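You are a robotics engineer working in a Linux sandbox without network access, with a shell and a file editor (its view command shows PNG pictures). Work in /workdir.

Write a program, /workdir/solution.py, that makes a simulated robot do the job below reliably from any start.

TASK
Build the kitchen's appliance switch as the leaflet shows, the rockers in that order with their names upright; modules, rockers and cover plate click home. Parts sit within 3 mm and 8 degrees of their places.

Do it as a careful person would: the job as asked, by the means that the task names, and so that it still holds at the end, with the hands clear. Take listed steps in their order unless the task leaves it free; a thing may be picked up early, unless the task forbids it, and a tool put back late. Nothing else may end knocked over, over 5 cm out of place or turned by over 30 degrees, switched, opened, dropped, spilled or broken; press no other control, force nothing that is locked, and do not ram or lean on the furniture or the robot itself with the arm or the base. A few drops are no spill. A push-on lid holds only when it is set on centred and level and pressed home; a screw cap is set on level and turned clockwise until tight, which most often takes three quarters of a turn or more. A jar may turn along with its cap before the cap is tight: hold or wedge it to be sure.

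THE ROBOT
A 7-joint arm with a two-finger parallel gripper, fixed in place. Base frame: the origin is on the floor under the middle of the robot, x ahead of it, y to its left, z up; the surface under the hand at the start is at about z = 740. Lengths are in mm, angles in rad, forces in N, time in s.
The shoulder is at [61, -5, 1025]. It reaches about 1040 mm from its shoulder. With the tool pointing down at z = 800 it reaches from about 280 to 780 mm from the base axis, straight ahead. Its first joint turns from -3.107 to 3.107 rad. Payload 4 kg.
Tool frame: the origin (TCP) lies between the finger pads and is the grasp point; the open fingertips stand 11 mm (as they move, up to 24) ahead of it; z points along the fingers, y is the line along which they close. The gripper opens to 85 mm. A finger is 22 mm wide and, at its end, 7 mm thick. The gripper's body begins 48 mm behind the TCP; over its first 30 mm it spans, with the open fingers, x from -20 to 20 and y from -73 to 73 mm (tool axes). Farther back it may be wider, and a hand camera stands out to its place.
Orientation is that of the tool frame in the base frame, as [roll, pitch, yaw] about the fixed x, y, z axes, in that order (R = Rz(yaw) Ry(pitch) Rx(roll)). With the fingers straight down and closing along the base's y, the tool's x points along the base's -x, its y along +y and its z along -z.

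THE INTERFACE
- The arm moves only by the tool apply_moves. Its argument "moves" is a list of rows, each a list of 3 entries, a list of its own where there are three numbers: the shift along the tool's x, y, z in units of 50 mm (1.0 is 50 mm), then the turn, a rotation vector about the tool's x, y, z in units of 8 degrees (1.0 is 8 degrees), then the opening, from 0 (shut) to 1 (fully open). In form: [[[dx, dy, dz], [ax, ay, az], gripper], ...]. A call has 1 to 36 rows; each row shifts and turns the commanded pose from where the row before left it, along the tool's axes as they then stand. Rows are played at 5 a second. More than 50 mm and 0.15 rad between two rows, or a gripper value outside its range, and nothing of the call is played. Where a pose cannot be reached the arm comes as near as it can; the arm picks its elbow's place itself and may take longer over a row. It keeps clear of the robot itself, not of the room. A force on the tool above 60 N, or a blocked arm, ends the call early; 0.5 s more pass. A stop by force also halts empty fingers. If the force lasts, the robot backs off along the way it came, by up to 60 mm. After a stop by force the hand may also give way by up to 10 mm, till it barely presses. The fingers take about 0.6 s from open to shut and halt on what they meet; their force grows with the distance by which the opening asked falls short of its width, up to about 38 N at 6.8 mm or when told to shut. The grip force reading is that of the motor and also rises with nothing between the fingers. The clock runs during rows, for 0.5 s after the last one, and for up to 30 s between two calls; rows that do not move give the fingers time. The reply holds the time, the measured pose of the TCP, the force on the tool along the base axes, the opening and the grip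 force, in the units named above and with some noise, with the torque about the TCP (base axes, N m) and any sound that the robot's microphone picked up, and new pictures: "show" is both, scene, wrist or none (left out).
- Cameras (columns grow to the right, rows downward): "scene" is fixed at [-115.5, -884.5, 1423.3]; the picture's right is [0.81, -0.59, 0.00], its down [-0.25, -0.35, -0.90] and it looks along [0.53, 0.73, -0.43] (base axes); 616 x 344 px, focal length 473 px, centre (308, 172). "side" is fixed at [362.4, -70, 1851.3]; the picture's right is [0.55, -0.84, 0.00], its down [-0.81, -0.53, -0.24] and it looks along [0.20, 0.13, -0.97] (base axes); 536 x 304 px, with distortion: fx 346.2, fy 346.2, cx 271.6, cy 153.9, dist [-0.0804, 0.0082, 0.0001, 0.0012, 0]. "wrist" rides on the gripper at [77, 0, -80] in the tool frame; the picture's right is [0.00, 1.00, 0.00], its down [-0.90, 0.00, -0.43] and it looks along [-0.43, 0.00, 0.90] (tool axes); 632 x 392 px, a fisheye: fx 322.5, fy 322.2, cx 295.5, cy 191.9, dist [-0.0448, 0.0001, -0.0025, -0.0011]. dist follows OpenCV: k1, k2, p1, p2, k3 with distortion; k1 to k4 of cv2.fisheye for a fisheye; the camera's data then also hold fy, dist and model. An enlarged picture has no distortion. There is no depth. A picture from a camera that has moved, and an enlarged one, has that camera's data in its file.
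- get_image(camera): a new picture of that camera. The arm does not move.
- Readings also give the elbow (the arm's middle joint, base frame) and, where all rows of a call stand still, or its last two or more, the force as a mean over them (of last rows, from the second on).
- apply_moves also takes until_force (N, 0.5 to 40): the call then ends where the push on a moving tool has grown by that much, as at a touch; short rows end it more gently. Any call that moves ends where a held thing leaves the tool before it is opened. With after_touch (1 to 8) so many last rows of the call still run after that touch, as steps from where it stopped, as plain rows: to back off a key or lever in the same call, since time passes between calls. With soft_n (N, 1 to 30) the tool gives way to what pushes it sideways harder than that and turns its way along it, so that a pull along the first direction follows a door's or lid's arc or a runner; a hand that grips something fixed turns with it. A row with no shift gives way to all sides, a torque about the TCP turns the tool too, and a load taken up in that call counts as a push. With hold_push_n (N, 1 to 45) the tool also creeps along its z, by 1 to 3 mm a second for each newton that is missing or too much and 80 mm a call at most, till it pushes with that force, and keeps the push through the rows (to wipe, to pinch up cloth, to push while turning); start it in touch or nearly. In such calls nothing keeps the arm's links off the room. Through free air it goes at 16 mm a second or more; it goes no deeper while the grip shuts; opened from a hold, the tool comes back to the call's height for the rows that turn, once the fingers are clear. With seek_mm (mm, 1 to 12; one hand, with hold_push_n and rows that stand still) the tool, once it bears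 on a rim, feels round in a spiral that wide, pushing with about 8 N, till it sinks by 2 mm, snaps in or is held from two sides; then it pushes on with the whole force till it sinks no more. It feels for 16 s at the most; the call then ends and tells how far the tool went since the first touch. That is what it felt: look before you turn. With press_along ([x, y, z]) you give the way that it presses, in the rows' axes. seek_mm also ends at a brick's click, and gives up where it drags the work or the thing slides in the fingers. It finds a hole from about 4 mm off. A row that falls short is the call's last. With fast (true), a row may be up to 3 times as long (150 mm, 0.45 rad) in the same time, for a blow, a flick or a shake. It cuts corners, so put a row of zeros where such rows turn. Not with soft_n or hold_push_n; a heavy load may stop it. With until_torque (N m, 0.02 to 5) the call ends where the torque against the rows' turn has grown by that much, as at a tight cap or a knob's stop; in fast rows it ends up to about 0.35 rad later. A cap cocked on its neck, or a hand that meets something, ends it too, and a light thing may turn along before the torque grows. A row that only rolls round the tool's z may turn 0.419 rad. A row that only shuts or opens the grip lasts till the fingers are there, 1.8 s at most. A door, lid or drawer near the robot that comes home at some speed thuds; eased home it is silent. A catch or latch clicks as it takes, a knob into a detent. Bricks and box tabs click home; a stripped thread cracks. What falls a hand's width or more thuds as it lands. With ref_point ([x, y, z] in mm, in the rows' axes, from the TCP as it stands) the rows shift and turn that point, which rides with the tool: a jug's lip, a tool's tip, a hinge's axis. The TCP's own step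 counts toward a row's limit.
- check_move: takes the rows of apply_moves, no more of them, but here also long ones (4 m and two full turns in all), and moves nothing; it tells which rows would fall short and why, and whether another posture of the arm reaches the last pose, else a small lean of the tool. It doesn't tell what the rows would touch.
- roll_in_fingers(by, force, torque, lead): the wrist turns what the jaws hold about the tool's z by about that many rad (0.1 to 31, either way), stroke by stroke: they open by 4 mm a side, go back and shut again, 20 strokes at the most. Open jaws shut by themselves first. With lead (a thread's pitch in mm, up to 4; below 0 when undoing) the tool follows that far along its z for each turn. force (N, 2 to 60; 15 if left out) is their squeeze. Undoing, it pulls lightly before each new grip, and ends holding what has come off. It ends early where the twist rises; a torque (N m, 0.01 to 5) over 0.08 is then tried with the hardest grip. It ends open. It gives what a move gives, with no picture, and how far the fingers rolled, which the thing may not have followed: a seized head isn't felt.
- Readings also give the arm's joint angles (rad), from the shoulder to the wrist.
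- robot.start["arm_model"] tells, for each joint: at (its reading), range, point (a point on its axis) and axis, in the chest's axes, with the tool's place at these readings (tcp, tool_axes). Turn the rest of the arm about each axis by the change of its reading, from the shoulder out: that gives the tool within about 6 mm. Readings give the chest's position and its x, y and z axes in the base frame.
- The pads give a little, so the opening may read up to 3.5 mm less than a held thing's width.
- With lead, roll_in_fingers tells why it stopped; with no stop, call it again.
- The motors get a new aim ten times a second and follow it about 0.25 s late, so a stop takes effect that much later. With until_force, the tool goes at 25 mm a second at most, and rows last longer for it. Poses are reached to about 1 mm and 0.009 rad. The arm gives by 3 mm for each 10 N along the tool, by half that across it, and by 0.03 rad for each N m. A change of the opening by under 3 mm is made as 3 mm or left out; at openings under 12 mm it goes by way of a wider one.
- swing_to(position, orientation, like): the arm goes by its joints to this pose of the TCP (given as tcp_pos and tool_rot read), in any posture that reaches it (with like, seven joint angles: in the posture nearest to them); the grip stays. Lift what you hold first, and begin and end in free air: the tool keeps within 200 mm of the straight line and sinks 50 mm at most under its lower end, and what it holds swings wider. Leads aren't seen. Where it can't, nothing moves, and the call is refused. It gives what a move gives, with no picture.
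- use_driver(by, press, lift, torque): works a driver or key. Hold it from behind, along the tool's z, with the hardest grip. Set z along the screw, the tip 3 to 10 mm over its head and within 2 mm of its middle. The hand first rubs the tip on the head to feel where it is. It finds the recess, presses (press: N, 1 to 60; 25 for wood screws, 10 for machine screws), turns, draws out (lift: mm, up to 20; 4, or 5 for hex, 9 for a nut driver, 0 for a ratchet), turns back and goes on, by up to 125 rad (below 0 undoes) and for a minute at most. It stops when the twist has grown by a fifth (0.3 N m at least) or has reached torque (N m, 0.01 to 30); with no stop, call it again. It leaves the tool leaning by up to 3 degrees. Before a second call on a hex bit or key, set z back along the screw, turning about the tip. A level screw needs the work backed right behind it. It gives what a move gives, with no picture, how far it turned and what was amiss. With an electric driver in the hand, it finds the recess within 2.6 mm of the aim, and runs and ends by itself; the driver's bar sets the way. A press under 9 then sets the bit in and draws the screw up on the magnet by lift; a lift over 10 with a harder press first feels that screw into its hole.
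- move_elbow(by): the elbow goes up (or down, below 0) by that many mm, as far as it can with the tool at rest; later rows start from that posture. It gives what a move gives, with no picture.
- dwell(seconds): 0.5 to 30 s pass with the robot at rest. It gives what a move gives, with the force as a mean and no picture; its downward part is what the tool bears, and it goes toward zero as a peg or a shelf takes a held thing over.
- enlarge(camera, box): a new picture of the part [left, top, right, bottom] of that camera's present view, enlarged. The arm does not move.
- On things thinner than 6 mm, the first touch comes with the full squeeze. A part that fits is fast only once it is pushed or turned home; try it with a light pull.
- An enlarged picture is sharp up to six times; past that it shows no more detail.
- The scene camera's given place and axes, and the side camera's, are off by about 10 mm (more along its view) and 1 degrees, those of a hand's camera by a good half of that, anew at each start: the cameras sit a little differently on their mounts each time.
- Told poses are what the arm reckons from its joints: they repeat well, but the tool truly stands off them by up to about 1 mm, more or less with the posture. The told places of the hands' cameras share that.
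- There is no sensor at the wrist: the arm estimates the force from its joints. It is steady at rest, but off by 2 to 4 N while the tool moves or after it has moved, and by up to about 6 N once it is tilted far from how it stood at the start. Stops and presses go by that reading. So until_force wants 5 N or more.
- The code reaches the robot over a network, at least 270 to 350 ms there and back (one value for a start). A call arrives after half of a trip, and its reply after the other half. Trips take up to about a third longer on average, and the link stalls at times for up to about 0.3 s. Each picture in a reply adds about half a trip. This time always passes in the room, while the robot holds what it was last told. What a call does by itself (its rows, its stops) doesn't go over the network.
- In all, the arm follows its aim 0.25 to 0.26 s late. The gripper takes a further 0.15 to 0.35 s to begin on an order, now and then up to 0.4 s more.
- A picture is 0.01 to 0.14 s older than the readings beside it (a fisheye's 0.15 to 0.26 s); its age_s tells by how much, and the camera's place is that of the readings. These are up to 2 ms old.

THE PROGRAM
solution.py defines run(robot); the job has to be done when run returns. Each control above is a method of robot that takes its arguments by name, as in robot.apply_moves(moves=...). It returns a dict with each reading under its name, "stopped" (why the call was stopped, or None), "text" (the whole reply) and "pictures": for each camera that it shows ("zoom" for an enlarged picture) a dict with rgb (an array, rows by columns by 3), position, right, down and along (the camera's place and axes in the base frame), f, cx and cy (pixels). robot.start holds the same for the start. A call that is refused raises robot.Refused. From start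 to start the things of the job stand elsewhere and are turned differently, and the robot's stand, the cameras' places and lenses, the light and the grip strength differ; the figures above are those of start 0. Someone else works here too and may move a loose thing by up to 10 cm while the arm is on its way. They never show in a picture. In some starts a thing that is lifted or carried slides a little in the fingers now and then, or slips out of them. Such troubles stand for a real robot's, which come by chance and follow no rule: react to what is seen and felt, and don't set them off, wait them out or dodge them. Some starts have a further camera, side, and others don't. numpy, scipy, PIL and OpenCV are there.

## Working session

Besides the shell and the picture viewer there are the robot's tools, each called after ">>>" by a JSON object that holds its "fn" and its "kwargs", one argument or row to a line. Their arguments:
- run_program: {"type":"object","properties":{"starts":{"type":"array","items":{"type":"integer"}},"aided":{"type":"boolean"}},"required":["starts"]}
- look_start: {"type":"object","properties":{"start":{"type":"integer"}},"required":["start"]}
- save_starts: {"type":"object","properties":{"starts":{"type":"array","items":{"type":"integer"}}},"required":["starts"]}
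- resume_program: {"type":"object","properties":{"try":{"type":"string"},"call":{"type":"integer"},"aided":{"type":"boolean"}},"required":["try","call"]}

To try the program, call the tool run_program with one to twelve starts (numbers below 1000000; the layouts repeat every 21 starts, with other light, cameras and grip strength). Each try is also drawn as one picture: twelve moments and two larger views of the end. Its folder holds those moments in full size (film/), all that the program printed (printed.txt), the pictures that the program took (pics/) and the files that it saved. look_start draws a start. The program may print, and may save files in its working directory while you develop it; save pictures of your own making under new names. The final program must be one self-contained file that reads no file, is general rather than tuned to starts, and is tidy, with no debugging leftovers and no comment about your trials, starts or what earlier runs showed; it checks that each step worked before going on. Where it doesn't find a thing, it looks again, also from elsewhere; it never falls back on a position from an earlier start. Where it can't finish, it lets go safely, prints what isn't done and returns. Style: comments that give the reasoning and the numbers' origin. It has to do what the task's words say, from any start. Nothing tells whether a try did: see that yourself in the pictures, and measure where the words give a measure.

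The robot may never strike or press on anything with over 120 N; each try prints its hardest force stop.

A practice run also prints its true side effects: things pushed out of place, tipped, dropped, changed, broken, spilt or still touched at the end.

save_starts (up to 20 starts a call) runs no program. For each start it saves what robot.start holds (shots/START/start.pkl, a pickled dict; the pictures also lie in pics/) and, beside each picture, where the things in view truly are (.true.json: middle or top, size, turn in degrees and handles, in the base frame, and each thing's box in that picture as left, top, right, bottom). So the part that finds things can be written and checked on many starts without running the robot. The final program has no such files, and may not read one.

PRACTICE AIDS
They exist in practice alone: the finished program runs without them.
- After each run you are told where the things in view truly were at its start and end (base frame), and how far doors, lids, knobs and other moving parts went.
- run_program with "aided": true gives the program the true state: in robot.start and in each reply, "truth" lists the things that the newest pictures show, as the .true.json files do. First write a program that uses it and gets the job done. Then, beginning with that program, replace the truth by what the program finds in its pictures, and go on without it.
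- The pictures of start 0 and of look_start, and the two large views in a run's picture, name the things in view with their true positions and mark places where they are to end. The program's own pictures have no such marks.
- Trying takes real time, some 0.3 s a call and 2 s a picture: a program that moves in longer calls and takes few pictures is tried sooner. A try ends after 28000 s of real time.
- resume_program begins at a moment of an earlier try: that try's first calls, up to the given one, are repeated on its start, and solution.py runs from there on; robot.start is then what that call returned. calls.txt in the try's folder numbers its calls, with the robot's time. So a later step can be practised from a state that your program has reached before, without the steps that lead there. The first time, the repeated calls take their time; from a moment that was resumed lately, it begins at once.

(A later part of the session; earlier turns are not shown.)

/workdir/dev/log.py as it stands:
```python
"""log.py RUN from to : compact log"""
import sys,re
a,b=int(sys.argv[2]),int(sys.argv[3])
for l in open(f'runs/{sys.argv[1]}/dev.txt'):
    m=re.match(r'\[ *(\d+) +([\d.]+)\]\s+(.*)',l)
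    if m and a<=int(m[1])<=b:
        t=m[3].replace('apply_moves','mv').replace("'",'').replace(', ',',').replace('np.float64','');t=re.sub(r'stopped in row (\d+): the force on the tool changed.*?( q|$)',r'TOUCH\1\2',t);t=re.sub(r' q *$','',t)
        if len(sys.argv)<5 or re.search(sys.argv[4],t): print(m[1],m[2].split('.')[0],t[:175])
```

View /workdir/runs/033_start242/film.png

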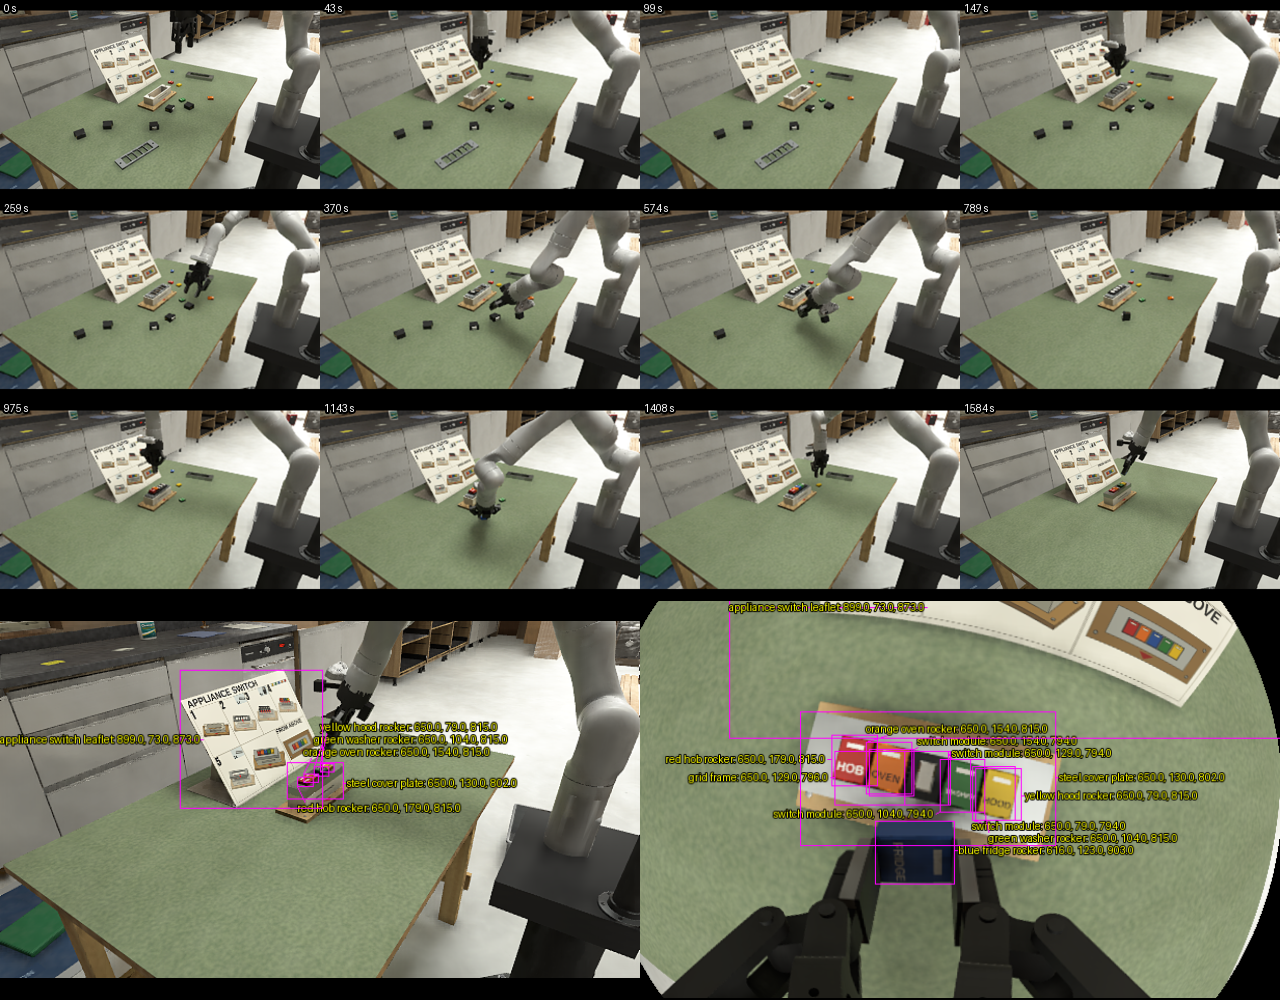

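```bash
cd /workdir; ls; wc -l dev/src/*; python dev/log.py 033_start242 745 770
```

```text
dev
dev.txt
pics
runs
shots
solution.py
start0
   97 dev/src/10_base.py
  184 dev/src/20_shapes.py
  295 dev/src/30_view.py
  280 dev/src/40_arm.py
  340 dev/src/50_bench.py
  109 dev/src/60_grasp.py
  594 dev/src/70_job.py
 1899 total
745 1515 mv 2  tcp [650.7,129.8,926.1] F [1.3,-0.1,-2.4] gap 0.0 28.6  
746 1515 scan 2 -> 2 0.15
747 1519 mv 12  tcp [600.5,118.4,1047.2] F [1.6,0.3,-2.0] gap 85.2 0.0   q [0.16,0.3,-0.07,1.59,0.03,0.81,-0.02]
748 1519 scan 2 -> 2 0.17
750 1525 mv 13  tcp [663.6,85.5,1044.3] F [0.5,1.0,-1.1] gap 85.2 0.1   q [0.23,0.78,0.28,0.69,-0.19,1.68,-1.41]
752 1529 mv 13  tcp [605.9,119.4,1042.9] F [0.6,0.3,-1.2] gap 85.2 0.1   q [0.17,0.32,-0.07,1.57,0.04,0.82,-0.02]
754 1533 mv 13  tcp [643.7,173.1,1043.6] F [1.4,0.4,-1.2] gap 85.2 0.1   q [0.17,0.81,-0.36,0.68,0.26,1.68,1.39]
755 1533 tilted cover [653.0,130.0,832.0] ([650.3,129.7,804.9],[0.0,-0.02,1.0]) 0.93 27.94 [([650.0,130.0,804.0],0)]
756 1563 mv 4  tcp [648.4,138.3,930.2] F [0.7,1.2,-0.9] gap 85.2 0.1  
757 1563 track cover True moved [0.29,0.54,0.17] [1.5,-0.2,0.0] 0.99 0.48
758 1566 mv 3  tcp [650.1,128.8,876.0] F [1.2,0.6,-0.8] gap 0.0 29.5  
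758 1566 > press [cover]
759 1568 mv 1  tcp [650.5,129.2,848.4] F [0.4,0.8,-1.1] gap 42.0 0.0  
760 1571 mv 9 {until_force: 6} tcp [650.4,128.8,835.8] F [1.4,-0.9,0.5] gap 41.6 0.0  TOUCH9 q [0.07,0.91,-0.29,1.15,0.26,1.11,1.2]
761 1573 mv 8 {hold_push_n: 18} tcp [651.7,129.0,835.6] F [-4.9,-1.4,18.0] gap 39.6 5.5   q [0.08,0.92,-0.29,1.15,0.26,1.12,1.2]
762 1576 mv 8 {hold_push_n: 27} tcp [652.1,129.0,835.3] F [-6.5,-1.6,26.4] gap 40.4 7.9   q [0.08,0.92,-0.29,1.14,0.26,1.12,1.2]
763 1579 mv 8 {hold_push_n: 36} tcp [653.6,129.0,833.8] F [-9.2,-3.9,37.0] gap 44.5 14.3 snap  q [0.08,0.92,-0.29,1.14,0.26,1.11,1.2]
764 1580 mv 3  tcp [650.2,128.5,840.5] F [1.2,-0.4,-0.5] gap 48.8 0.0  stopped in row 2: the held thing left the tool; the commanded pose is now the measured one
765 1583 mv 12  tcp [604.7,119.9,925.2] F [0.9,-0.5,-1.5] gap 30.0 36.9 pop  q [0.23,0.45,0.03,1.8,-0.04,0.46,0.04]
766 1583 locate [0.1,0.0,0.4,-0.6,6.4,-1.6] 0.68 0.37 0.28
766 1583 PRINT Not done: blue rocker.
```

```bash
cd /workdir; cat dev/src/70_job.py
```

```text
# ---------------------------------------------------------------- the job

# How far over its seat a part first meets its guides. In them it stays up to
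# 2.7 mm high until it is pressed; on top of them it would stay 5 mm high or more.
ENTRY = {"frame": 7.5, "module": 27.0, "rocker": 5.0, "cover": 11.0}
PROUD = 4.0
MODULE_SEAT, ROCKER_SEAT = 8.5, 16.5        # over the box's top
HALF_TURN = turn(np.pi * Z)
ALOFT = 400.0   # a swing by the joints may sink 50 mm and must clear the leaflet, 265 mm high
LIFT = 25.0     # of a part over the bench, before it is carried off
EMPTY = 8.0     # a gap under this holds nothing: no part is thinner than 12 mm where it is held


class Job:
    def __init__(self, robot):
        self.robot, self.arm = robot, Arm(robot)
        self.bench, self.chain = Bench(robot, self.arm), self.arm.chain
        self.box = None         # with all that is mounted on it
        self.work = None        # the shape of the frame with all that is mounted on it
        self.anchor = None      # the box's pose as calibrated; it is screwed to the bench
        self.seats = {}         # for a part's name, the poses on the box that it may end in, the next two first
        self.grasp = self.origin = None     # how the held part was taken, and where it lay
        self.post = None        # a tool pose high over the box
        self.earlier = {}       # for a part's name, the view from there before it was fetched
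        self.tried = []         # grasps (tool poses) and parking places that were used for the present step

    # ---- getting about

    def travel(self, goal, opening=None):
        arm, bench = self.arm, self.bench
        room = bench.room(max(arm.gap, opening or 0), bench.held, bench.hold)
        path = arm.route(arm.joints, arm.aim, goal, room)
        if path is None:
            raise Trouble("there is no free way there")
        arm.follow(path, opening)
        arm.lift_elbow()

    def look_at(self, point, distance, twists=(0, 90, -90), gap=0):
        """Bring the camera this far from the point; whether it got there.

        Shut fingers hide the least, open ones leave the middle of the picture free.
        """
        bearing, room = heading(point - self.chain.hub), self.bench.room(gap)
        for twist in twists:
            # With the camera outward, a lean of 25 degrees lets it look straight down.
            for lean in (25, 12, 40, 0, 55) if twist == 0 else (0, 12, 25, -12):
                tool = self.chain.from_polar([0, bearing, 0, 0, -lean * DEG, twist * DEG])[0]
                tool[:3, 3] += point - carry(tool @ self.bench.seat, [0, -0.05 * distance, distance])
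                if self.bench.possible(tool[None], room, 20)[0]:
                    try:
                        self.travel(tool, gap)
                        return True
                    except Trouble:
                        continue
        return False

    def lookouts(self, near=None):
        """Go from one high view to the next, the nearest to that point first; each covers about 600 x 1200 mm."""
        fans = [[(680, 0), (680, 45), (680, -45)],
                [(r, side * b) for r, b in ((370, 20), (370, 70), (530, 25), (850, 22), (700, 80)) for side in (1, -1)]]
        for fan in fans:
            points = [self.chain.hub + [r * np.cos(b * DEG), r * np.sin(b * DEG), self.bench.level] for r, b in fan]
            while points:
                here = self.arm.tool[:3, 3] if near is None else near
                point = points.pop(int(np.argmin(length(np.array(points) - here))))
                if self.look_at(point, 490):
                    yield

    # ---- getting to know the bench

    def find_box_and_leaflet(self):
        bench, views = self.bench, []
        self.arm.unwind(bench.level + ALOFT)
        for _ in self.lookouts(self.chain.hub + [680, 0, 0]):
            views.append(bench.scan([BOX]))
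            if bench.named("box"):
                break
        else:
            raise Trouble("the box is nowhere to be seen")
        self.box = bench.named("box")[0]
        # Further views are taken only while none has shown the leaflet.
        further = (bench.scan([]) for x, y, twist in itertools.product((0, 150, -150), (170, 320), (0, 90, -90))
                   if self.look_at(carry(self.box.place, [x, y, -52]), 490, (twist,)))
        for view in itertools.chain(views, further):
            bench.find_leaflet(view)
            if bench.named("leaflet"):
                return
        raise Trouble("the leaflet is nowhere to be seen")

    def calibrate(self):
        """See the box from several sides to find the camera's mount, and touch it for its height."""
        bench, sightings = self.bench, []
        twist = self.chain.twists(self.box.place[None] @ DOWN)[0] / DEG
        twists = sorted([twist, twist - np.copysign(180, twist)], key=lambda t: abs(t - self.arm.joints[6] / DEG))
        for distance, twist in ((270, twists[0]), (330, 0), (270, twists[1]), (300, 45), (300, -45)):
            if len(sightings) < 3 and self.look_at(self.box.middle, distance, (twist,)):
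                seen = Thing(BOX, self.box.place)
                view = bench.track(seen, flat_spread(10, 0.03), reach=20, angle=0.06, instead=self.box)
                if view:
                    sightings.append((view.told, inverse(view.camera) @ seen.place))
        if len(sightings) < 3:
            raise Trouble("the box could not be measured")
        bench.calibrate(sightings)
        # With 45 mm between them, the fingertips come down on the box's two long walls.
        tool = self.over(self.box.place, 45)
        self.travel(shift(0, 0, 20) @ tool, 45)
        if not self.arm.feel(shift(0, 0, -15) @ tool, 6, 10):
            raise Trouble("the box is not where it was seen")
        level = carry(self.arm.tool, fingertip(self.arm.gap) * Z)[2] - BOX.rests[0][2, 3]
        self.arm.rise(40)
        bench.calibrate(sightings, level)
        bench.doubt, self.anchor = 1.0, self.box.place

    def over(self, place, gap):
        """The handier tool pose that has the fingertips at this place, closing along its y."""
        tools = np.array([place @ side @ DOWN @ shift(0, 0, -fingertip(gap)) for side in (np.eye(4), HALF_TURN)])
        twists = self.chain.twists(tools)
        return tools[np.argmin(np.abs(twists - self.arm.joints[6]) + 9 * (np.abs(twists) > 2.5))]

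    def read_leaflet(self):
        for distance, twist in itertools.product((400, 490), (0, 90, -90)):
            leaflet = self.bench.named("leaflet")[0]
            if self.look_at(carry(leaflet.place, [40, -40, 0]), distance, (twist,)):
                self.bench.find_leaflet(self.bench.scan([]))
                order = self.bench.read_order()
                if order:
                    return order
        raise Trouble("the leaflet could not be read")

    def loose(self, name):
        return [thing for thing in self.bench.named(name) if thing.loose]

    def survey(self, enough, near=None):
        """Look over the bench until `enough` holds."""
        for _ in self.lookouts(near):
            self.bench.scan()
            if enough():
                return

    def overview(self):
        """See the box and what is round it, each time from the same pose."""
        if self.post is not None:
            self.travel(self.post, 85)
        elif self.look_at(self.anchor[:3, 3], 360, gap=85):
            self.post = self.arm.aim
        else:
            raise Trouble("the box cannot be seen from above")
        self.bench.scan()
        return self.bench.zoom(self.anchor[:3, 3] + ring(200, 200, 0))

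    def search(self, name, shape, count):
        """Of this name there should be so many loose parts. One that is lacking may have fallen on the work."""
        near, bench, spots = self.arm.tool[:3, 3], self.bench, []

        def complete():
            return len(self.loose(name)) >= count

        bench.lacking = shape
        if not complete():
            now = self.overview()
            # The height is half way up what has been built.
            now.screens, now.foreign = now.fingers, now.changes(self.earlier[name], bench.level + 40)
            spots = bench.changed_spots(shape, now)
        for spot in spots:
            if not complete():
                self.find_fallen(shape, spot, now)
        if not complete():
            self.survey(complete, near)
        bench.lacking = None
        for part in self.loose(name):
            if part.fallen and self.look_at(part.middle, 130 + shape.radius, (90, -90, 0), 85):
                if not bench.track(part, reach=12):
                    bench.forget(part)
        if not complete() and any(spot[2] > bench.level + 50 for spot in spots):
            raise Trouble("something that cannot be made out lies on the work")

    def find_fallen(self, shape, spot, overview):
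        """One view tells little about a dark part among others, and not its height; so see it from three sides."""
        views = []
        for twist in (90, 0, -90) if self.arm.joints[6] > 0 else (-90, 0, 90):
            if self.look_at(spot, 130 + 2 * shape.radius, (twist,), 85):
                views.append(self.bench.zoom(spot + (shape.radius + 20) * block(-1, 1, -1, 1, -0.3, 0.3)))
                views[-1].screens = views[-1].fingers
        part = self.bench.tilted(overview, shape, spot, 0.56, views)
        if part:
            self.bench.learn(part)

    # ---- planning

    def repeats(self, poses, within):
        """How often each of these poses has been tried: what did not help once, seldom does a second time."""
        return sum((length(poses[:, :3, 3] - old[:3, 3]) < within) & (length(poses[:, :3, :3] - old[:3, :3]).max(1) < 0.1)
                   for old in self.tried)

    def takeable(self, part, candidates, slack=0.0):
        """Those grasps that can be made where the part lies, the best first."""
        found = []
        for opening in {grasp.opening for grasp in candidates}:
            group = [grasp for grasp in candidates if grasp.opening == opening]
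            tools = np.array([column(part.place @ grasp.tool) for grasp in group])
            good = self.bench.possible(tools.reshape(-1, 4, 4), self.bench.room(opening), slack=slack)
            twists = np.abs(self.chain.twists(tools[:, 0]))
            costs = np.array([grasp.cost for grasp in group]) + 0.15 * twists + self.repeats(tools[:, 0], 8)
            found += [(cost, grasp) for grasp, fine, cost in zip(group, good.reshape(len(group), -1), costs) if fine.all()]
        return [grasp for _, grasp in sorted(found, key=lambda entry: entry[0])]

    def seatings(self, part, slack=0.0):
        """The (grasp, seat) pairs that take an upright part straight to a seat, the best first."""
        if part.up[2] < 0.95:
            return []
        pairs = list(itertools.product(self.takeable(part, seating_grasps(part.shape), slack),
                                       self.seats[part.name][:2]))
        if not pairs:
            return []
        picks = np.array([part.place @ grasp.tool for grasp, _ in pairs])
        twists = self.chain.twists(picks)
        hovers = np.array([self.anchor @ shift(0, 0, self.headroom(part, seat)) @ seat @ grasp.tool
                           for grasp, seat in pairs])
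        good = self.bench.possible(hovers, self.bench.room(pairs[0][0].opening, part))
        turns = np.abs(self.chain.twists(hovers) - twists) + np.abs(twists - self.arm.joints[6])
        costs = np.array([grasp.cost for grasp, _ in pairs]) + 0.1 * turns + self.repeats(picks, 8)
        return [pairs[i] for i in np.argsort(costs) if good[i]]

    def seat_under(self, part):
        """The seat whose guides a fallen part has dropped into, unless it was pressed there in vain; or None."""
        for seat in self.seats[part.name]:
            offset = difference(self.anchor @ seat, part.place @ shift(0, 0, part.shape.corners[:, 2].min()))
            offset[2] -= part.shape.corners[:, 2].min()
            # Up to a tilt of 20 degrees a module's chamfers still lead it into its window.
            if (length(offset[:2]) < 4 and offset[2] < ENTRY[part.shape.name] + 3 and length(offset[3:]) < 20 * DEG
                    and not self.repeats(self.anchor @ seat[None], 1)):
                return seat
        return None

    def headroom(self, part, seat):
        """How far over its seat a part is clear of all that is built so far."""
        return self.box.shape.corners[:, 2].max() - carry(seat, part.shape.corners)[:, 2].min() + 12

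    def ready(self, part, place):
        """Whether a part that lay at this place could be taken to its seat, or else be stood up."""
        place, part.place = part.place, place
        spare = -SLACK / 2      # it will not come to lie at exactly this place
        result = (self.seatings(part, spare) if part.up[2] > 0.95
                  else self.takeable(part, grasps(part.shape, part.up, Z), spare))
        part.place = place
        return bool(result)

    def parking(self, part, hold, opening, rest, joints, start):
        """A free place where a part so held can be set down in this rest, if possible ready for more; or None."""
        bench = self.bench
        free = bench.free_map(part)
        radii = length(CELLS - self.chain.hub[:2])
        spots = CELLS[::4, ::4][((free > 45) & (radii > 380) & (radii < 700))[::4, ::4]]
        if not len(spots):
            return None
        # Short ways are best, and at 520 mm out the hand can lean most ways.
        costs = (length(spots - part.middle[:2]) + length(spots - self.box.middle[:2])
                 + 2 * np.abs(length(spots - self.chain.hub[:2]) - 520)) / 500
        goals = np.array([bench.resting(rest, spot, yaw) for spot in spots for yaw in np.arange(0, 360, 20) * DEG])
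        outline = part.shape.points[::8] @ goals[:, :2, :3].transpose(0, 2, 1) + goals[:, None, :2, 3]
        space = sample(free, (outline - CELLS[0, 0]) / CELL).min(1)
        way = laying(part.shape, hold, rest[2, :3])
        tools = goals @ way[-1]
        costs = (np.repeat(costs, 18) + 0.3 * np.abs(self.chain.twists(tools) - joints[6])
                 - np.minimum(space, 70) / 50 + self.repeats(goals, 90))
        order = np.argsort(costs)[space[np.argsort(costs)] > 28]
        room, laden = bench.room(opening, part), bench.room(opening, part, hold)
        batches = (order[first:first + 60] for first in range(0, len(order), 60))
        candidates = (i for batch in batches for i in batch[bench.possible(tools[batch], room, 1)][:3])
        makeshift = None
        for i in itertools.islice(candidates, 24):
            ready = self.ready(part, goals[i])
            poses = np.vstack([goals[i] @ way, column(tools[i])])
            if ((ready or makeshift is None) and bench.possible(poses, room, 1).all()
                    and self.arm.route(joints, start, shift(0, 0, LIFT) @ poses[0], laden)):
                if ready:
                    return goals[i]
                makeshift = goals[i]
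< truncated lines 279-293 >
...  candidates = [grasp for up in ups for grasp in grasps(part.shape, up, rest[2, :3], **way)]
            for grasp in self.takeable(part, candidates)[:6]:
                tool = part.place @ grasp.tool
                if arm.route(arm.joints, arm.aim, shift(0, 0, HOVER) @ tool, self.bench.room(grasp.opening)):
                    lifted = shift(0, 0, LIFT) @ tool
                    joints = self.chain.solve(lifted[None])[0][0]
                    goal = self.parking(part, inverse(grasp.tool), grasp.opening, rest, joints, lifted)
                    if goal is not None and self.ready(part, goal):
                        return grasp, rest
                    if goal is not None:
                        makeshift = makeshift or (grasp, rest)
                        break
        return makeshift

    # ---- handling

    def take(self, part, grasp):
        arm, bench = self.arm, self.bench
        self.tried.append(part.place @ grasp.tool)
        self.travel(shift(0, 0, HOVER) @ part.place @ grasp.tool, grasp.opening)
        # Someone may have moved the part, or a neighbour, while the arm was on its way.
        bench.scan()
        view = bench.track(part) if part in bench.things else None
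        if (not view or label(view, part.shape, part.place) != part.name
                or (part.up[2] > 0.95 and view.marked(part.shape, part.place) < 0)):
            bench.forget(part)
            raise Trouble(f"the {part.name} is no longer where it was")
        tool = part.place @ grasp.tool
        if not bench.possible(column(tool), bench.room(grasp.opening), 0.5, SLACK).all():
            raise Trouble(f"the {part.name} must be taken another way")
        arm.follow(line(arm.aim, shift(0, 0, HOVER - 10) @ tool) + [shift(0, 0, HOVER - 15) @ tool])
        if arm.feel(tool) and arm.tool[2, 3] > tool[2, 3] + 2.5:
            raise Trouble(f"the fingers met something over the {part.name}")
        arm.grip(0)
        if not (EMPTY < arm.gap < grasp.opening - 3 if grasp.skew else abs(arm.gap - grasp.width + 0.5) < 3):
            arm.grip(grasp.opening)
            raise Trouble(f"the fingers did not close on the {part.name}")
        bench.held, bench.hold = part, inverse(grasp.tool)
        self.grasp, self.origin, part.fallen = grasp, part.place, False
        arm.rise(LIFT)

    def regard(self):
        """Measure how the part sits in the fingers, for it can slide and turn between the pads; whether it was seen."""
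        arm, bench = self.arm, self.bench
        part = bench.held
        part.place = arm.tool @ bench.hold
        if arm.gap < EMPTY:
            raise Trouble(f"the {part.name} slipped out")
        if self.grasp.skew or not bench.track(part, flat_spread(0.5, 0.015), arm.tool[:3, [2, 0, 1]], 7, 0.4):
            return False
        bench.hold = inverse(arm.tool) @ part.place
        return True

    def let_go(self, height):
        arm, bench = self.arm, self.bench
        bench.held.place = arm.tool @ bench.hold
        bench.held = bench.hold = None
        arm.grip(self.grasp.opening)
        arm.rise(height)

    def park(self, rest):
        """Set the held part down on a free spot, or else where it came from."""
        arm, bench = self.arm, self.bench
        part = bench.held
        self.regard()
        goal = self.parking(part, bench.hold, self.grasp.opening, rest, arm.joints, arm.aim)
        if goal is None:
            goal = self.origin
        self.tried.append(goal)
        self.travel(shift(0, 0, LIFT) @ goal @ laying(part.shape, bench.hold, goal[2, :3])[0])
        self.regard()
        touch, *arc = shift(0, 0, -2) @ goal @ laying(part.shape, bench.hold, goal[2, :3])
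        arm.go(shift(0, 0, 14) @ touch)
        arm.feel(touch, 6, 15)
        if arc:
            arm.play(arc, until_force=20)
        self.let_go(HOVER)
        part.place = goal
        # Which way a rocker's name reads shows only once it is upright, so then it is recognised afresh.
        unread = part.shape is ROCKER and goal[2, 2] > 0.95 > self.origin[2, 2]
        if unread or not bench.track(part, angle=0.2 + abs(self.grasp.skew)):
            bench.forget(part)
            bench.scan()

    def fetch(self, name, shape, count):
        """Take a part of this name from above, after setting it upright within reach; gives it and its seat.

        One that has dropped into its seat is left there: pulling it out could lift the frame with it.
        """
        for _ in range(6):
            self.search(name, shape, count)
            parts = sorted(self.loose(name), key=lambda part: (not part.fallen, -round(part.up[2]),
                                                               length(part.middle - self.box.middle)))
            if not parts:
                raise Trouble(f"no {name} can be found")
            seat = self.seat_under(parts[0])
            if seat is not None:
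                self.tried.append(self.anchor @ seat)
                self.travel(shift(0, 0, HOVER) @ self.over(self.anchor @ seat, 0), 0)
                return parts[0], seat
            # If none can be taken, another part that lies close to one is put aside.
            others = [other for part in parts for other in self.bench.things
                      if other.loose and other.name != name and other.distance(part.middle[None])[0] < part.shape.radius + 60]
            for part in parts + others:
                pairs = self.seatings(part) if part.name == name else []
                if pairs:
                    self.take(part, pairs[0][0])
                    return part, pairs[0][1]
                plan = self.relocation(part)
                if plan:
                    self.take(part, plan[0])
                    self.park(plan[1])
                    break
            else:
                for part in parts:
                    self.bench.forget(part)
                raise Trouble(f"no {name} can be reached")
        raise Trouble(f"the {name} will not stand where it can be taken")

    def locate_box(self):
        """The arm stands up to 1 mm off its told pose; from here the box seems moved by that. Gives the view."""
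        self.box.place = self.anchor
        view = self.bench.close_view(self.box, 2)
        (place, share, _), (_, bare, _) = (view.fit(shape, self.anchor, [1, 1, 0.5, 0.003, 0.003, 0.005], reach=2.5)
                                           for shape in (self.box.shape, BOX))
        # With the work on it, the box fits better than a bare one; with the work gone, about half as well.
        if share < 0.8 * bare:
            self.box.shape = BOX
            raise Trouble("the frame has come off the box")
        if share > 0.5 and apart(BOX, place, self.anchor) < 3:
            self.box.place = place
        return view

    def set_in(self, seat):
        """Lower the held part onto its seat and let go."""
        arm, bench = self.arm, self.bench
        part = bench.held
        headroom, entry = self.headroom(part, seat), ENTRY[part.shape.name]

        def tool(height):
            return shift(0, 0, height) @ self.box.place @ seat @ inverse(bench.hold)

        self.travel(tool(headroom))
        for _ in range(3):
            # Part and box are measured from one pose, so the errors of arm and camera cancel.
            if not self.regard():
                raise Trouble(f"the {part.name} cannot be made out in the fingers")
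            # Fingertips that stand out under the part would land before it is in its guides.
            if tip_corners(inverse(bench.hold), arm.gap)[:, 2].min() < 1.5 - PROUD or bench.hold[2, 2] > -0.95:
                raise Trouble(f"the {part.name} has slid too far in the fingers")
            self.locate_box()
            arm.go(tool(headroom - 2))
            if not arm.feel(tool(entry + 6)):
                # Friction keeps the tool about 1 mm off its aim, the same way all through a descent.
                offset = nudge(difference(arm.tool, arm.aim) * [1, 1, 0, 0.5, 0.5, 0.5])
                above, below = tool(entry + 3) @ offset, tool(-3) @ offset
                arm.play(line(arm.aim, above, 3) + line(above, below, 3), until_force=8)
            height = arm.tool[2, 3] - tool(0)[2, 3]
            if arm.gap > EMPTY and (arm.snapped or height < PROUD):
                self.let_go(22)
                part.place = self.box.place @ seat
                return
            arm.rise(headroom - height)
        raise Trouble(f"the {part.name} does not go in")

    def press(self, part, seat):
        """Press the part with the fingertips, harder step by step, until it snaps."""
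        arm = self.arm
        # On the cover the tips bear on the two rails beside its window.
        gap = 42 if part.shape is COVER else 0
        top = seat @ shift(0, 0, part.shape.corners[:, 2].max())
        tool = self.over(self.box.place @ top, gap)
        highest = np.vstack(part.solids)[:, 2].max() - (self.box.place @ top)[2, 3]
        arm.follow(line(arm.aim, shift(0, 0, highest + 10) @ tool), gap)
        arm.feel(shift(0, 0, -4) @ tool, 6, 10)

        def proud():
            return carry(arm.tool, fingertip(arm.gap) * Z)[2] - (self.anchor @ top)[2, 3]

        # Higher than this it is caught on something, and force would not help.
        if proud() < PROUD:
            for force in (18, 27, 36, 45):
                if not arm.snapped:
                    arm.play([arm.aim] * 8, hold_push_n=force)
            if not arm.snapped:
                # The reading may be 4 N too high; the arm gives by 3 mm for each further 10 N.
                arm.play([shift(0, 0, -3) @ arm.aim] * 3)
        home = arm.snapped or abs(proud()) < 0.6
        arm.rise(70)
        if not home:
            raise Trouble(f"the {part.name} did not click home")

    def inspect(self, part, seat):
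        """The frame gives no click, so see that it lies flat on its pins."""
        self.arm.rise(35)
        self.locate_box()
        if (not self.bench.track(part, flat_spread(3, 0.03), reach=5, angle=0.05)
                or apart(FRAME, part.place, self.box.place @ seat) > 2):
            raise Trouble(f"the {part.name} does not lie on its pins")

    def mount(self, name, shape, count=1):
        """Bring one of so many parts of this name to a seat, and give that; if a step fails, look and begin again."""
        self.tried = []
        for _ in range(12):
            if self.box.shape is BOX and name != "frame":
                # Until the cover is on, only its weight keeps the frame on the pins. Put it back as it is.
                self.bench.parts[0], self.seats["frame"] = self.work, [np.eye(4)]
                self.mount("frame", self.work)
            try:
                self.earlier[name] = self.earlier.get(name) or self.overview()
                part, seat = self.fetch(name, shape, count)
                self.arm.snapped = False
                if self.bench.held:
                    self.set_in(seat)
                if name == "frame":
                    self.inspect(part, seat)
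                elif not self.arm.snapped:
                    self.press(part, seat)
                self.bench.forget(part)
                self.work = shape if name == "frame" else self.work.joined(shape, seat)
                self.box.shape = BOX.joined(self.work, np.eye(4))
                return seat
            except Trouble as trouble:
                print(f"Trying again: {trouble}.")
                self.recover()
        raise Trouble(f"the {name} could not be mounted")

    def back_off(self):
        """Rise a little if the hand is low. Meanwhile fingers that have lost their part shut."""
        arm, bench = self.arm, self.bench
        arm.rise((30 if bench.held else HOVER) if arm.aim[2, 3] < bench.level + 160 else 0)
        if bench.held and arm.gap < EMPTY:
            bench.forget(bench.held)
            bench.lacking, bench.held, bench.hold = bench.held.shape, None, None

    def recover(self):
        """Get the fingers empty and the arm into a posture from which it can go on, and look round."""
        self.back_off()
        if self.bench.held:
            try:
                self.park(self.bench.held.rest)
            except Trouble:
                self.back_off()
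                self.put_down()
        self.arm.unwind(self.bench.level + ALOFT)
        self.bench.scan()

    def put_down(self):
        """The last resort: lower what is held until it bears on something, and let go."""
        arm = self.arm
        if self.bench.held:
            arm.feel(shift(0, 0, self.bench.level - arm.aim[2, 3]) @ arm.aim)
            self.bench.forget(self.bench.held)
            self.let_go(HOVER)

    def check(self, order):
        """Look at the finished switch; the names of the parts that are not as they should be."""
        if not any(self.look_at(self.box.middle, distance) for distance in (250, 350, 490)):
            return ["the last check"]
        view, wrong = self.locate_box(), []
        for name in [f"{colour} rocker" for colour in order]:
            seat = self.box.place @ self.seats[name][0]
            if label(view, ROCKER, seat) != name or view.marked(ROCKER, seat) < 0:
                wrong.append(name)
        place, share, _ = view.fit(COVER, self.box.place, flat_spread(1), reach=2)
        return wrong + ["cover"] * bool(share < 0.4 or apart(COVER, place, self.box.place) > 3)

    def build(self, undone):
        """Do the leaflet's steps in their order, and strike each from the list as it is done."""
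        self.find_box_and_leaflet()
        self.calibrate()
        order = self.read_leaflet()
        self.seats = {"frame": [np.eye(4), HALF_TURN], "cover": [np.eye(4), HALF_TURN],
                      "module": [shift(x, 0, MODULE_SEAT) @ side for x in WINDOWS for side in (np.eye(4), HALF_TURN)],
                      **{f"{colour} rocker": [shift(x, 0, ROCKER_SEAT)] for x, colour in zip(WINDOWS, order)}}
        self.survey(lambda: sum(thing.loose for thing in self.bench.things) >= 12)
        self.mount("frame", FRAME)
        undone.remove("frame")
        for count in range(5, 0, -1):
            filled = self.mount("module", MODULE, count)
            self.seats["module"] = [seat for seat in self.seats["module"] if seat[0, 3] != filled[0, 3]]
            del self.earlier["module"]
        undone.remove("modules")
        for colour in order:
            self.mount(f"{colour} rocker", ROCKER)
        undone.remove("rockers")
        self.mount("cover", COVER)
        undone[:] = self.check(order)


def run(robot):
    job, undone = Job(robot), ["frame", "modules", "rockers", "cover"]
    try:
        job.build(undone)
    except Trouble as trouble:
        print(f"Giving up: {trouble}.")
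        with suppress(Trouble):
            job.put_down()
            job.arm.rise(HOVER)
        if job.work and job.box.shape is BOX:
            undone.insert(0, "frame")
    print(f"Not done: {', '.join(undone)}." if undone else "The switch is built.")
```

```bash
cd /workdir; cat dev/src/40_arm.py
```

```text
# ---------------------------------------------------------------- the arm

DOWN = turn(np.pi * X)      # fingers straight down, the camera toward +x
HAND_LENGTH = 310           # from the wrist's centre to the TCP, by the arm's model
# The arm swings its elbow aside when a wrist joint comes within about 0.3 rad
# of its end or the upper arm stands upright, it is slow and soft when stretched,
# and a wrist that straightens may flip over; so plans keep inside this.
JOINT_LOW = np.array([-2.7, 0.15, -2.7, 0.22, -1.85, 0.24, -2.65])
JOINT_HIGH = np.array([2.7, 1.9, 2.7, 2.33, 1.85, 1.82, 2.65])
SLACK = 0.06        # on a path, which does not end in quite the posture that was planned for its goal
ROW_MM, ROW_RAD = 45.0, 0.14    # a little under the limits of one row


def hand_spheres(gap):
    """Spheres (x, y, z, radius in tool axes) that cover fingers, links, body and camera."""
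    tip, face = fingertip(gap), gap / 2
    half = [(x, face + 3.75, tip - back, 4.0) for x in (-7, 0, 7) for back in (4, 13, 23, 33)]
    half += [(0, face + 8, tip - 13, 7.5), (0, face + 9, tip - 27, 8.5), (0, face + 14, tip - 41, 12)]
    # The outer link runs from the finger's heel to a knuckle that swings forward as the fingers shut.
    heel, knuckle = np.array([face + 25.7, tip - 51]), np.array([57.5 + gap / 16, -63.5 - gap / 3.6])
    half += [(x, *spot, 10.5) for x in (-6, 6) for spot in np.linspace(heel, knuckle, 4)]
    half += [(x, *spot, 11) for x in (-12, 12) for spot in np.linspace([face + 8, tip - 45], [13, -77], 4)]
    half += [(0, 42, -82, 20), (0, 12, -92, 38), (55, 22, -140, 29)]
    middle = [(0, 0, -125, 47), (0, 0, -165, 51), (84, 0, -96, 26), (-42, 0, -100, 33)]
    half = np.array(half, float)
    return np.vstack([half, half * [1, -1, 1, 1], middle])


class Chain:
    """The arm's kinematics, for many postures at once."""

    def __init__(self, start):
        model = start["arm_model"]
        chest = pose(np.array(start["chest axes"]).T, start["chest position"])
        self.zero = np.array(model["at"])
        self.points = carry(chest, model["point"])
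        self.axes = unit(np.array(model["axis"]) @ chest[:3, :3].T)
        self.cross = np.array([np.cross(np.eye(3), axis) for axis in self.axes])
        axes = Rotation.from_matrix(np.array(model["tool_axes"]).T).as_matrix()
        self.tool = chest @ pose(axes, model["tcp"])
        self.hub = self.points[0] * [1, 1, 0]       # on the floor, under the first joint

    def forward(self, joints):
        """The tool's poses, and each joint's point and axis."""
        moved = np.tile(np.eye(4), (len(joints), 1, 1))
        link = moved.copy()
        points, axes = np.empty((2, len(joints), 7, 3))
        for i, (point, cross) in enumerate(zip(self.points, self.cross)):
            points[:, i] = moved[:, :3, :3] @ point + moved[:, :3, 3]
            axes[:, i] = moved[:, :3, :3] @ self.axes[i]
            angle = (joints[:, i] - self.zero[i])[:, None, None]
            link[:, :3, :3] = np.eye(3) + np.sin(angle) * cross + (1 - np.cos(angle)) * (cross @ cross)
            link[:, :3, 3] = point - link[:, :3, :3] @ point
            moved = moved @ link
        return moved @ self.tool, points, axes

    def approach(self, joints, goals, rounds, free=np.ones(7)):
        """Move toward the goals by least joint motion, as the arm itself does.

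        Gives the joints, their points, and whether each goal was met.
        """
        for i in range(rounds + 1):
            tools, points, axes = self.forward(joints)
            twist = Rotation.from_matrix(goals[:, :3, :3] @ tools[:, :3, :3].transpose(0, 2, 1))
            error = np.hstack([(goals[:, :3, 3] - tools[:, :3, 3]) / 1000, twist.as_rotvec()])
            if i == rounds:
                break
            lever = np.cross(axes, tools[:, None, :3, 3] - points) / 1000
            columns = np.concatenate([lever, axes], 2) * free[:, None]
            square = columns.transpose(0, 2, 1) @ columns + 2e-5 * np.eye(6)
            step = (columns @ np.linalg.solve(square, error[..., None]))[..., 0]
            joints = joints + step / np.maximum(1, np.abs(step).max(1, keepdims=True) / 0.35)
        return joints, points, (length(error[:, :3]) < 0.002) & (length(error[:, 3:]) < 0.01)

    def solve(self, goals, slack=0.0):
        """Postures with the elbow on top for these tool poses, their points, and which are inside the limits."""
        wrist = goals[:, :3, 3] - HAND_LENGTH * goals[:, :3, 2] - self.hub
        bearing = np.arctan2(wrist[:, 1], wrist[:, 0])
        joints = np.tile([0, 0.8, 0, 1.2, 0, 1.0, 0], (len(goals), 1))
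        joints[:, 0] = bearing
        joints[:, 6] = wrap(self.twists(goals) + heading((goals[:, :3, 3] - self.hub).T) - bearing)
        joints, points, met = self.approach(joints, goals, 16, np.array([1, 1, 0.3, 1, 1, 1, 1]))
        return joints, points, met & (self.excess(joints) < slack).all(1)

    @staticmethod
    def excess(joints):
        """How far each joint is outside the planning limits."""
        return np.maximum(JOINT_LOW - joints, joints - JOINT_HIGH)

    def twists(self, tools):
        return self.to_polar(tools)[:, 5]

    def to_polar(self, tools):
        """Radius, bearing, height, the tool's lean (a level rotation vector) and its twist.

        Lean and twist count from 'straight down, camera outward', where the last
        joint is at zero; a path that is straight in these numbers suits the arm.
        """
        offset = tools[:, :3, 3] - self.hub
        bearing = heading(offset.T)
        local = Rotation.from_rotvec(np.outer(-bearing, Z)).as_matrix() @ tools[:, :3, :3]
        axis = np.cross(-Z, local[:, :, 2])
        lean = unit(axis) * np.arctan2(length(axis), -local[:, 2, 2])[:, None]
        upright = Rotation.from_rotvec(-lean).as_matrix() @ local
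        return np.c_[length(offset[:, :2]), bearing, offset[:, 2], lean[:, :2], heading(upright[:, :, 0].T)]

    def from_polar(self, polar):
        radius, bearing, height, lean_x, lean_y, twist = np.atleast_2d(polar).T
        rotation = (Rotation.from_rotvec(np.outer(bearing, Z))
                    * Rotation.from_rotvec(np.c_[lean_x, lean_y, 0 * twist])
                    * Rotation.from_rotvec(np.outer(twist, Z)))
        tools = np.tile(np.eye(4), (len(radius), 1, 1))
        tools[:, :3, :3] = rotation.as_matrix() @ DOWN[:3, :3]
        tools[:, :3, 3] = self.hub + np.c_[radius * np.cos(bearing), radius * np.sin(bearing), height]
        return tools

    @staticmethod
    def spheres(points):
        """Centres of spheres along upper arm, forearm and wrist."""
        spans = [(1, 3, np.linspace(0.3, 1, 8)), (3, 5, np.linspace(0.15, 1, 7)), (5, 6, np.array([0.3, 0.6]))]
        return np.concatenate([points[:, None, a] + (points[:, b] - points[:, a])[:, None] * share[:, None]
                               for a, b, share in spans], 1)


def line(a, b, step_mm=ROW_MM):
    """Poses on the straight way from a to b, one for each row."""
    step = difference(a, b)
    count = int(np.ceil(max(length(step[:3]) / step_mm, length(step[3:]) / ROW_RAD, 1e-6)))
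    return [a @ nudge(step * (i + 1) / count) for i in range(count)]


def through(corners, poses):
    """Poses, one for each row, on straight legs between corners whose coordinates `poses` turns into tool poses."""
    path = []
    for here, there in zip(corners, corners[1:]):
        fine = poses(np.linspace(here, there, 9))
        steps = np.array([difference(a, b) for a, b in zip(fine, fine[1:])])
        count = int(np.ceil(8 * max(length(steps[:, :3]).max() / ROW_MM, length(steps[:, 3:]).max() / ROW_RAD) - 0.01))
        # Each later leg begins with a row at rest, or the lagging arm would cut the corner.
        if count:
            path += list(poses(np.linspace(here, there, count + 1)))[not path:]
    return path


class Arm:
    """Plays paths on the robot and keeps its latest readings."""

    def __init__(self, robot):
        self.robot, self.chain = robot, Chain(robot.start)
        self.snapped = False
        self.note(robot.start)
        # Rows count from the commanded pose, which differs from the measured one under load.
        self.aim, self.opening = self.tool, 85.0

    def note(self, reply):
        self.tool = pose(Rotation.from_euler("xyz", reply["tool_rot"]).as_matrix(), reply["tcp_pos"])
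        self.joints, self.gap = np.array(reply["joint angles"]), reply["finger_gap"]
        self.push = reply["ft_force"][2]
        self.snapped |= "snap" in str(reply.get("heard"))

    def order(self, control, **arguments):
        try:
            reply = control(**arguments)
        except self.robot.Refused as refusal:
            raise Trouble(f"the robot refused a move ({refusal})") from None
        self.note(reply)
        return reply["stopped"]

    def play(self, path, opening=None, **options):
        """Follow the poses, one a row; gives the reason if the robot stopped early."""
        if opening is not None:
            self.opening = float(np.clip(opening, 0, 85))
        steps = [difference(a, b) for a, b in zip([self.aim] + path, path)]
        rows = [[(step[:3] / 50).tolist(), (step[3:] / (8 * DEG)).tolist(), self.opening / 85] for step in steps]
        for first in range(0, len(rows), 36):
            stopped = self.order(self.robot.apply_moves, moves=rows[first:first + 36], **options)
            if stopped:
                self.aim = self.tool
                return stopped
        self.aim = path[-1]
        return None

    def off(self, goal):
        return length(self.tool[:3, 3] - goal[:3, 3])

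    def settle(self):
        """Pressing moves the commanded pose by an unknown amount; a free tool at rest shows where it is."""
        if self.off(self.aim) > 2.5:
            self.play([self.aim] * 3)       # a stretched arm is slow to come to rest
        if self.off(self.aim) > 2.5 and abs(self.push) < 8:
            self.aim = self.tool

    def follow(self, path, opening=None):
        """A move through free air."""
        stopped = self.play(path, opening)
        if not stopped:
            self.settle()
            if self.aim is not path[-1]:
                stopped = self.play(line(self.aim, path[-1]))
        if stopped or self.off(path[-1]) > 8:
            self.aim = self.tool
            raise Trouble(f"the arm did not get there ({stopped or 'out of reach'})")

    def go(self, goal):
        self.follow(line(self.aim, goal))

    def grip(self, opening):
        self.play([self.aim], opening)

    def rise(self, height):
        self.play(line(self.aim, shift(0, 0, height) @ self.aim, 25))
        self.settle()

    def feel(self, goal, force=8, speed=25):
        """Go toward the goal until something resists; whether it did. The force reading wanders by 4 N."""
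        return bool(self.play(line(self.aim, goal, speed / 5), until_force=force))

    def lift_elbow(self):
        """Plans count on an elbow on top of the arm, but it drifts aside over many moves."""
        points = self.chain.forward(self.joints[None])[1][0]
        aside = unit(np.cross(Z, points[5] - points[1])) @ (points[3] - points[1])
        if abs(aside) > 70:
            self.order(self.robot.move_elbow, by=200)

    def unwind(self, height):
        """No path leads out of a posture beyond the limits: go up to this height, and by the joints to a plain one."""
        if self.chain.excess(self.joints).max() < SLACK:
            return
        self.rise(max(0, height - self.aim[2, 3]))
        plain = self.chain.from_polar([520, heading(self.tool[:3, 3] - self.chain.hub), height, 0, 0, 0])
        self.order(self.robot.swing_to, position=plain[0, :3, 3].tolist(), like=self.chain.solve(plain)[0][0].tolist(),
                   orientation=Rotation.from_matrix(plain[0, :3, :3]).as_euler("xyz").tolist())
        self.aim = self.tool

    def ways(self, joints, start, goal):
        """Paths from start to goal. Low ones come first, so that a part which slips has not far to fall."""
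        chain = self.chain
        a, b = chain.to_polar(np.array([start, goal]))
        a[5] = joints[6] + wrap(a[5] - joints[6])
        seeds = np.repeat([joints, chain.solve(goal[None])[0][0]], 2, 0)
        for lift in (None, 0, 40, 90, 160, 250, 340):
            corners = np.array([a, a, b, b])
            if lift is not None:
                corners[1:3, 2] = max(a[2], b[2]) + lift
            # A hand that leans far must change its lean as the arm draws in; then straight by the joints is best.
            postures, _, met = chain.approach(seeds, chain.from_polar(corners), 8)
            yield through(corners, chain.from_polar)
            if met.all():
                yield through(postures, lambda postures: chain.forward(postures)[0])
            for radius in (600, 480):
                corners[1:3, 0] = radius
                yield through(corners, chain.from_polar)

    def route(self, joints, start, goal, room):
        """A path from start to goal that the arm can follow with room to spare, or None.

        `room` tells for tool poses and arm points how far they stay from everything.
        """
        for way in self.ways(joints, start, goal):
            if self.rehearse(joints, [start, *way, goal], room):
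                return way + [goal]
        return None

    def rehearse(self, joints, path, room):
        """Whether all of this path is in reach and as free as its ends, up to 20 mm."""
        tools = np.array([a @ nudge(difference(a, b) * share) for a, b in zip(path, path[1:]) for share in (0, 0.5)]
                         + path[-1:])
        free = room(tools, None)
        if free.min() < min(20, free[0] - 2, free[-1] - 2):
            return False
        postures, skeletons, allowed = joints[None], [], np.maximum(self.chain.excess(joints), 0) + SLACK
        for tool in tools:
            postures, points, met = self.chain.approach(postures, tool[None], 3)
            if not met[0] or (self.chain.excess(postures) > allowed).any():
                return False
            skeletons.append(points[0])
        free = room(None, np.array(skeletons))
        return free.min() >= min(0, free[0] - 2)
```

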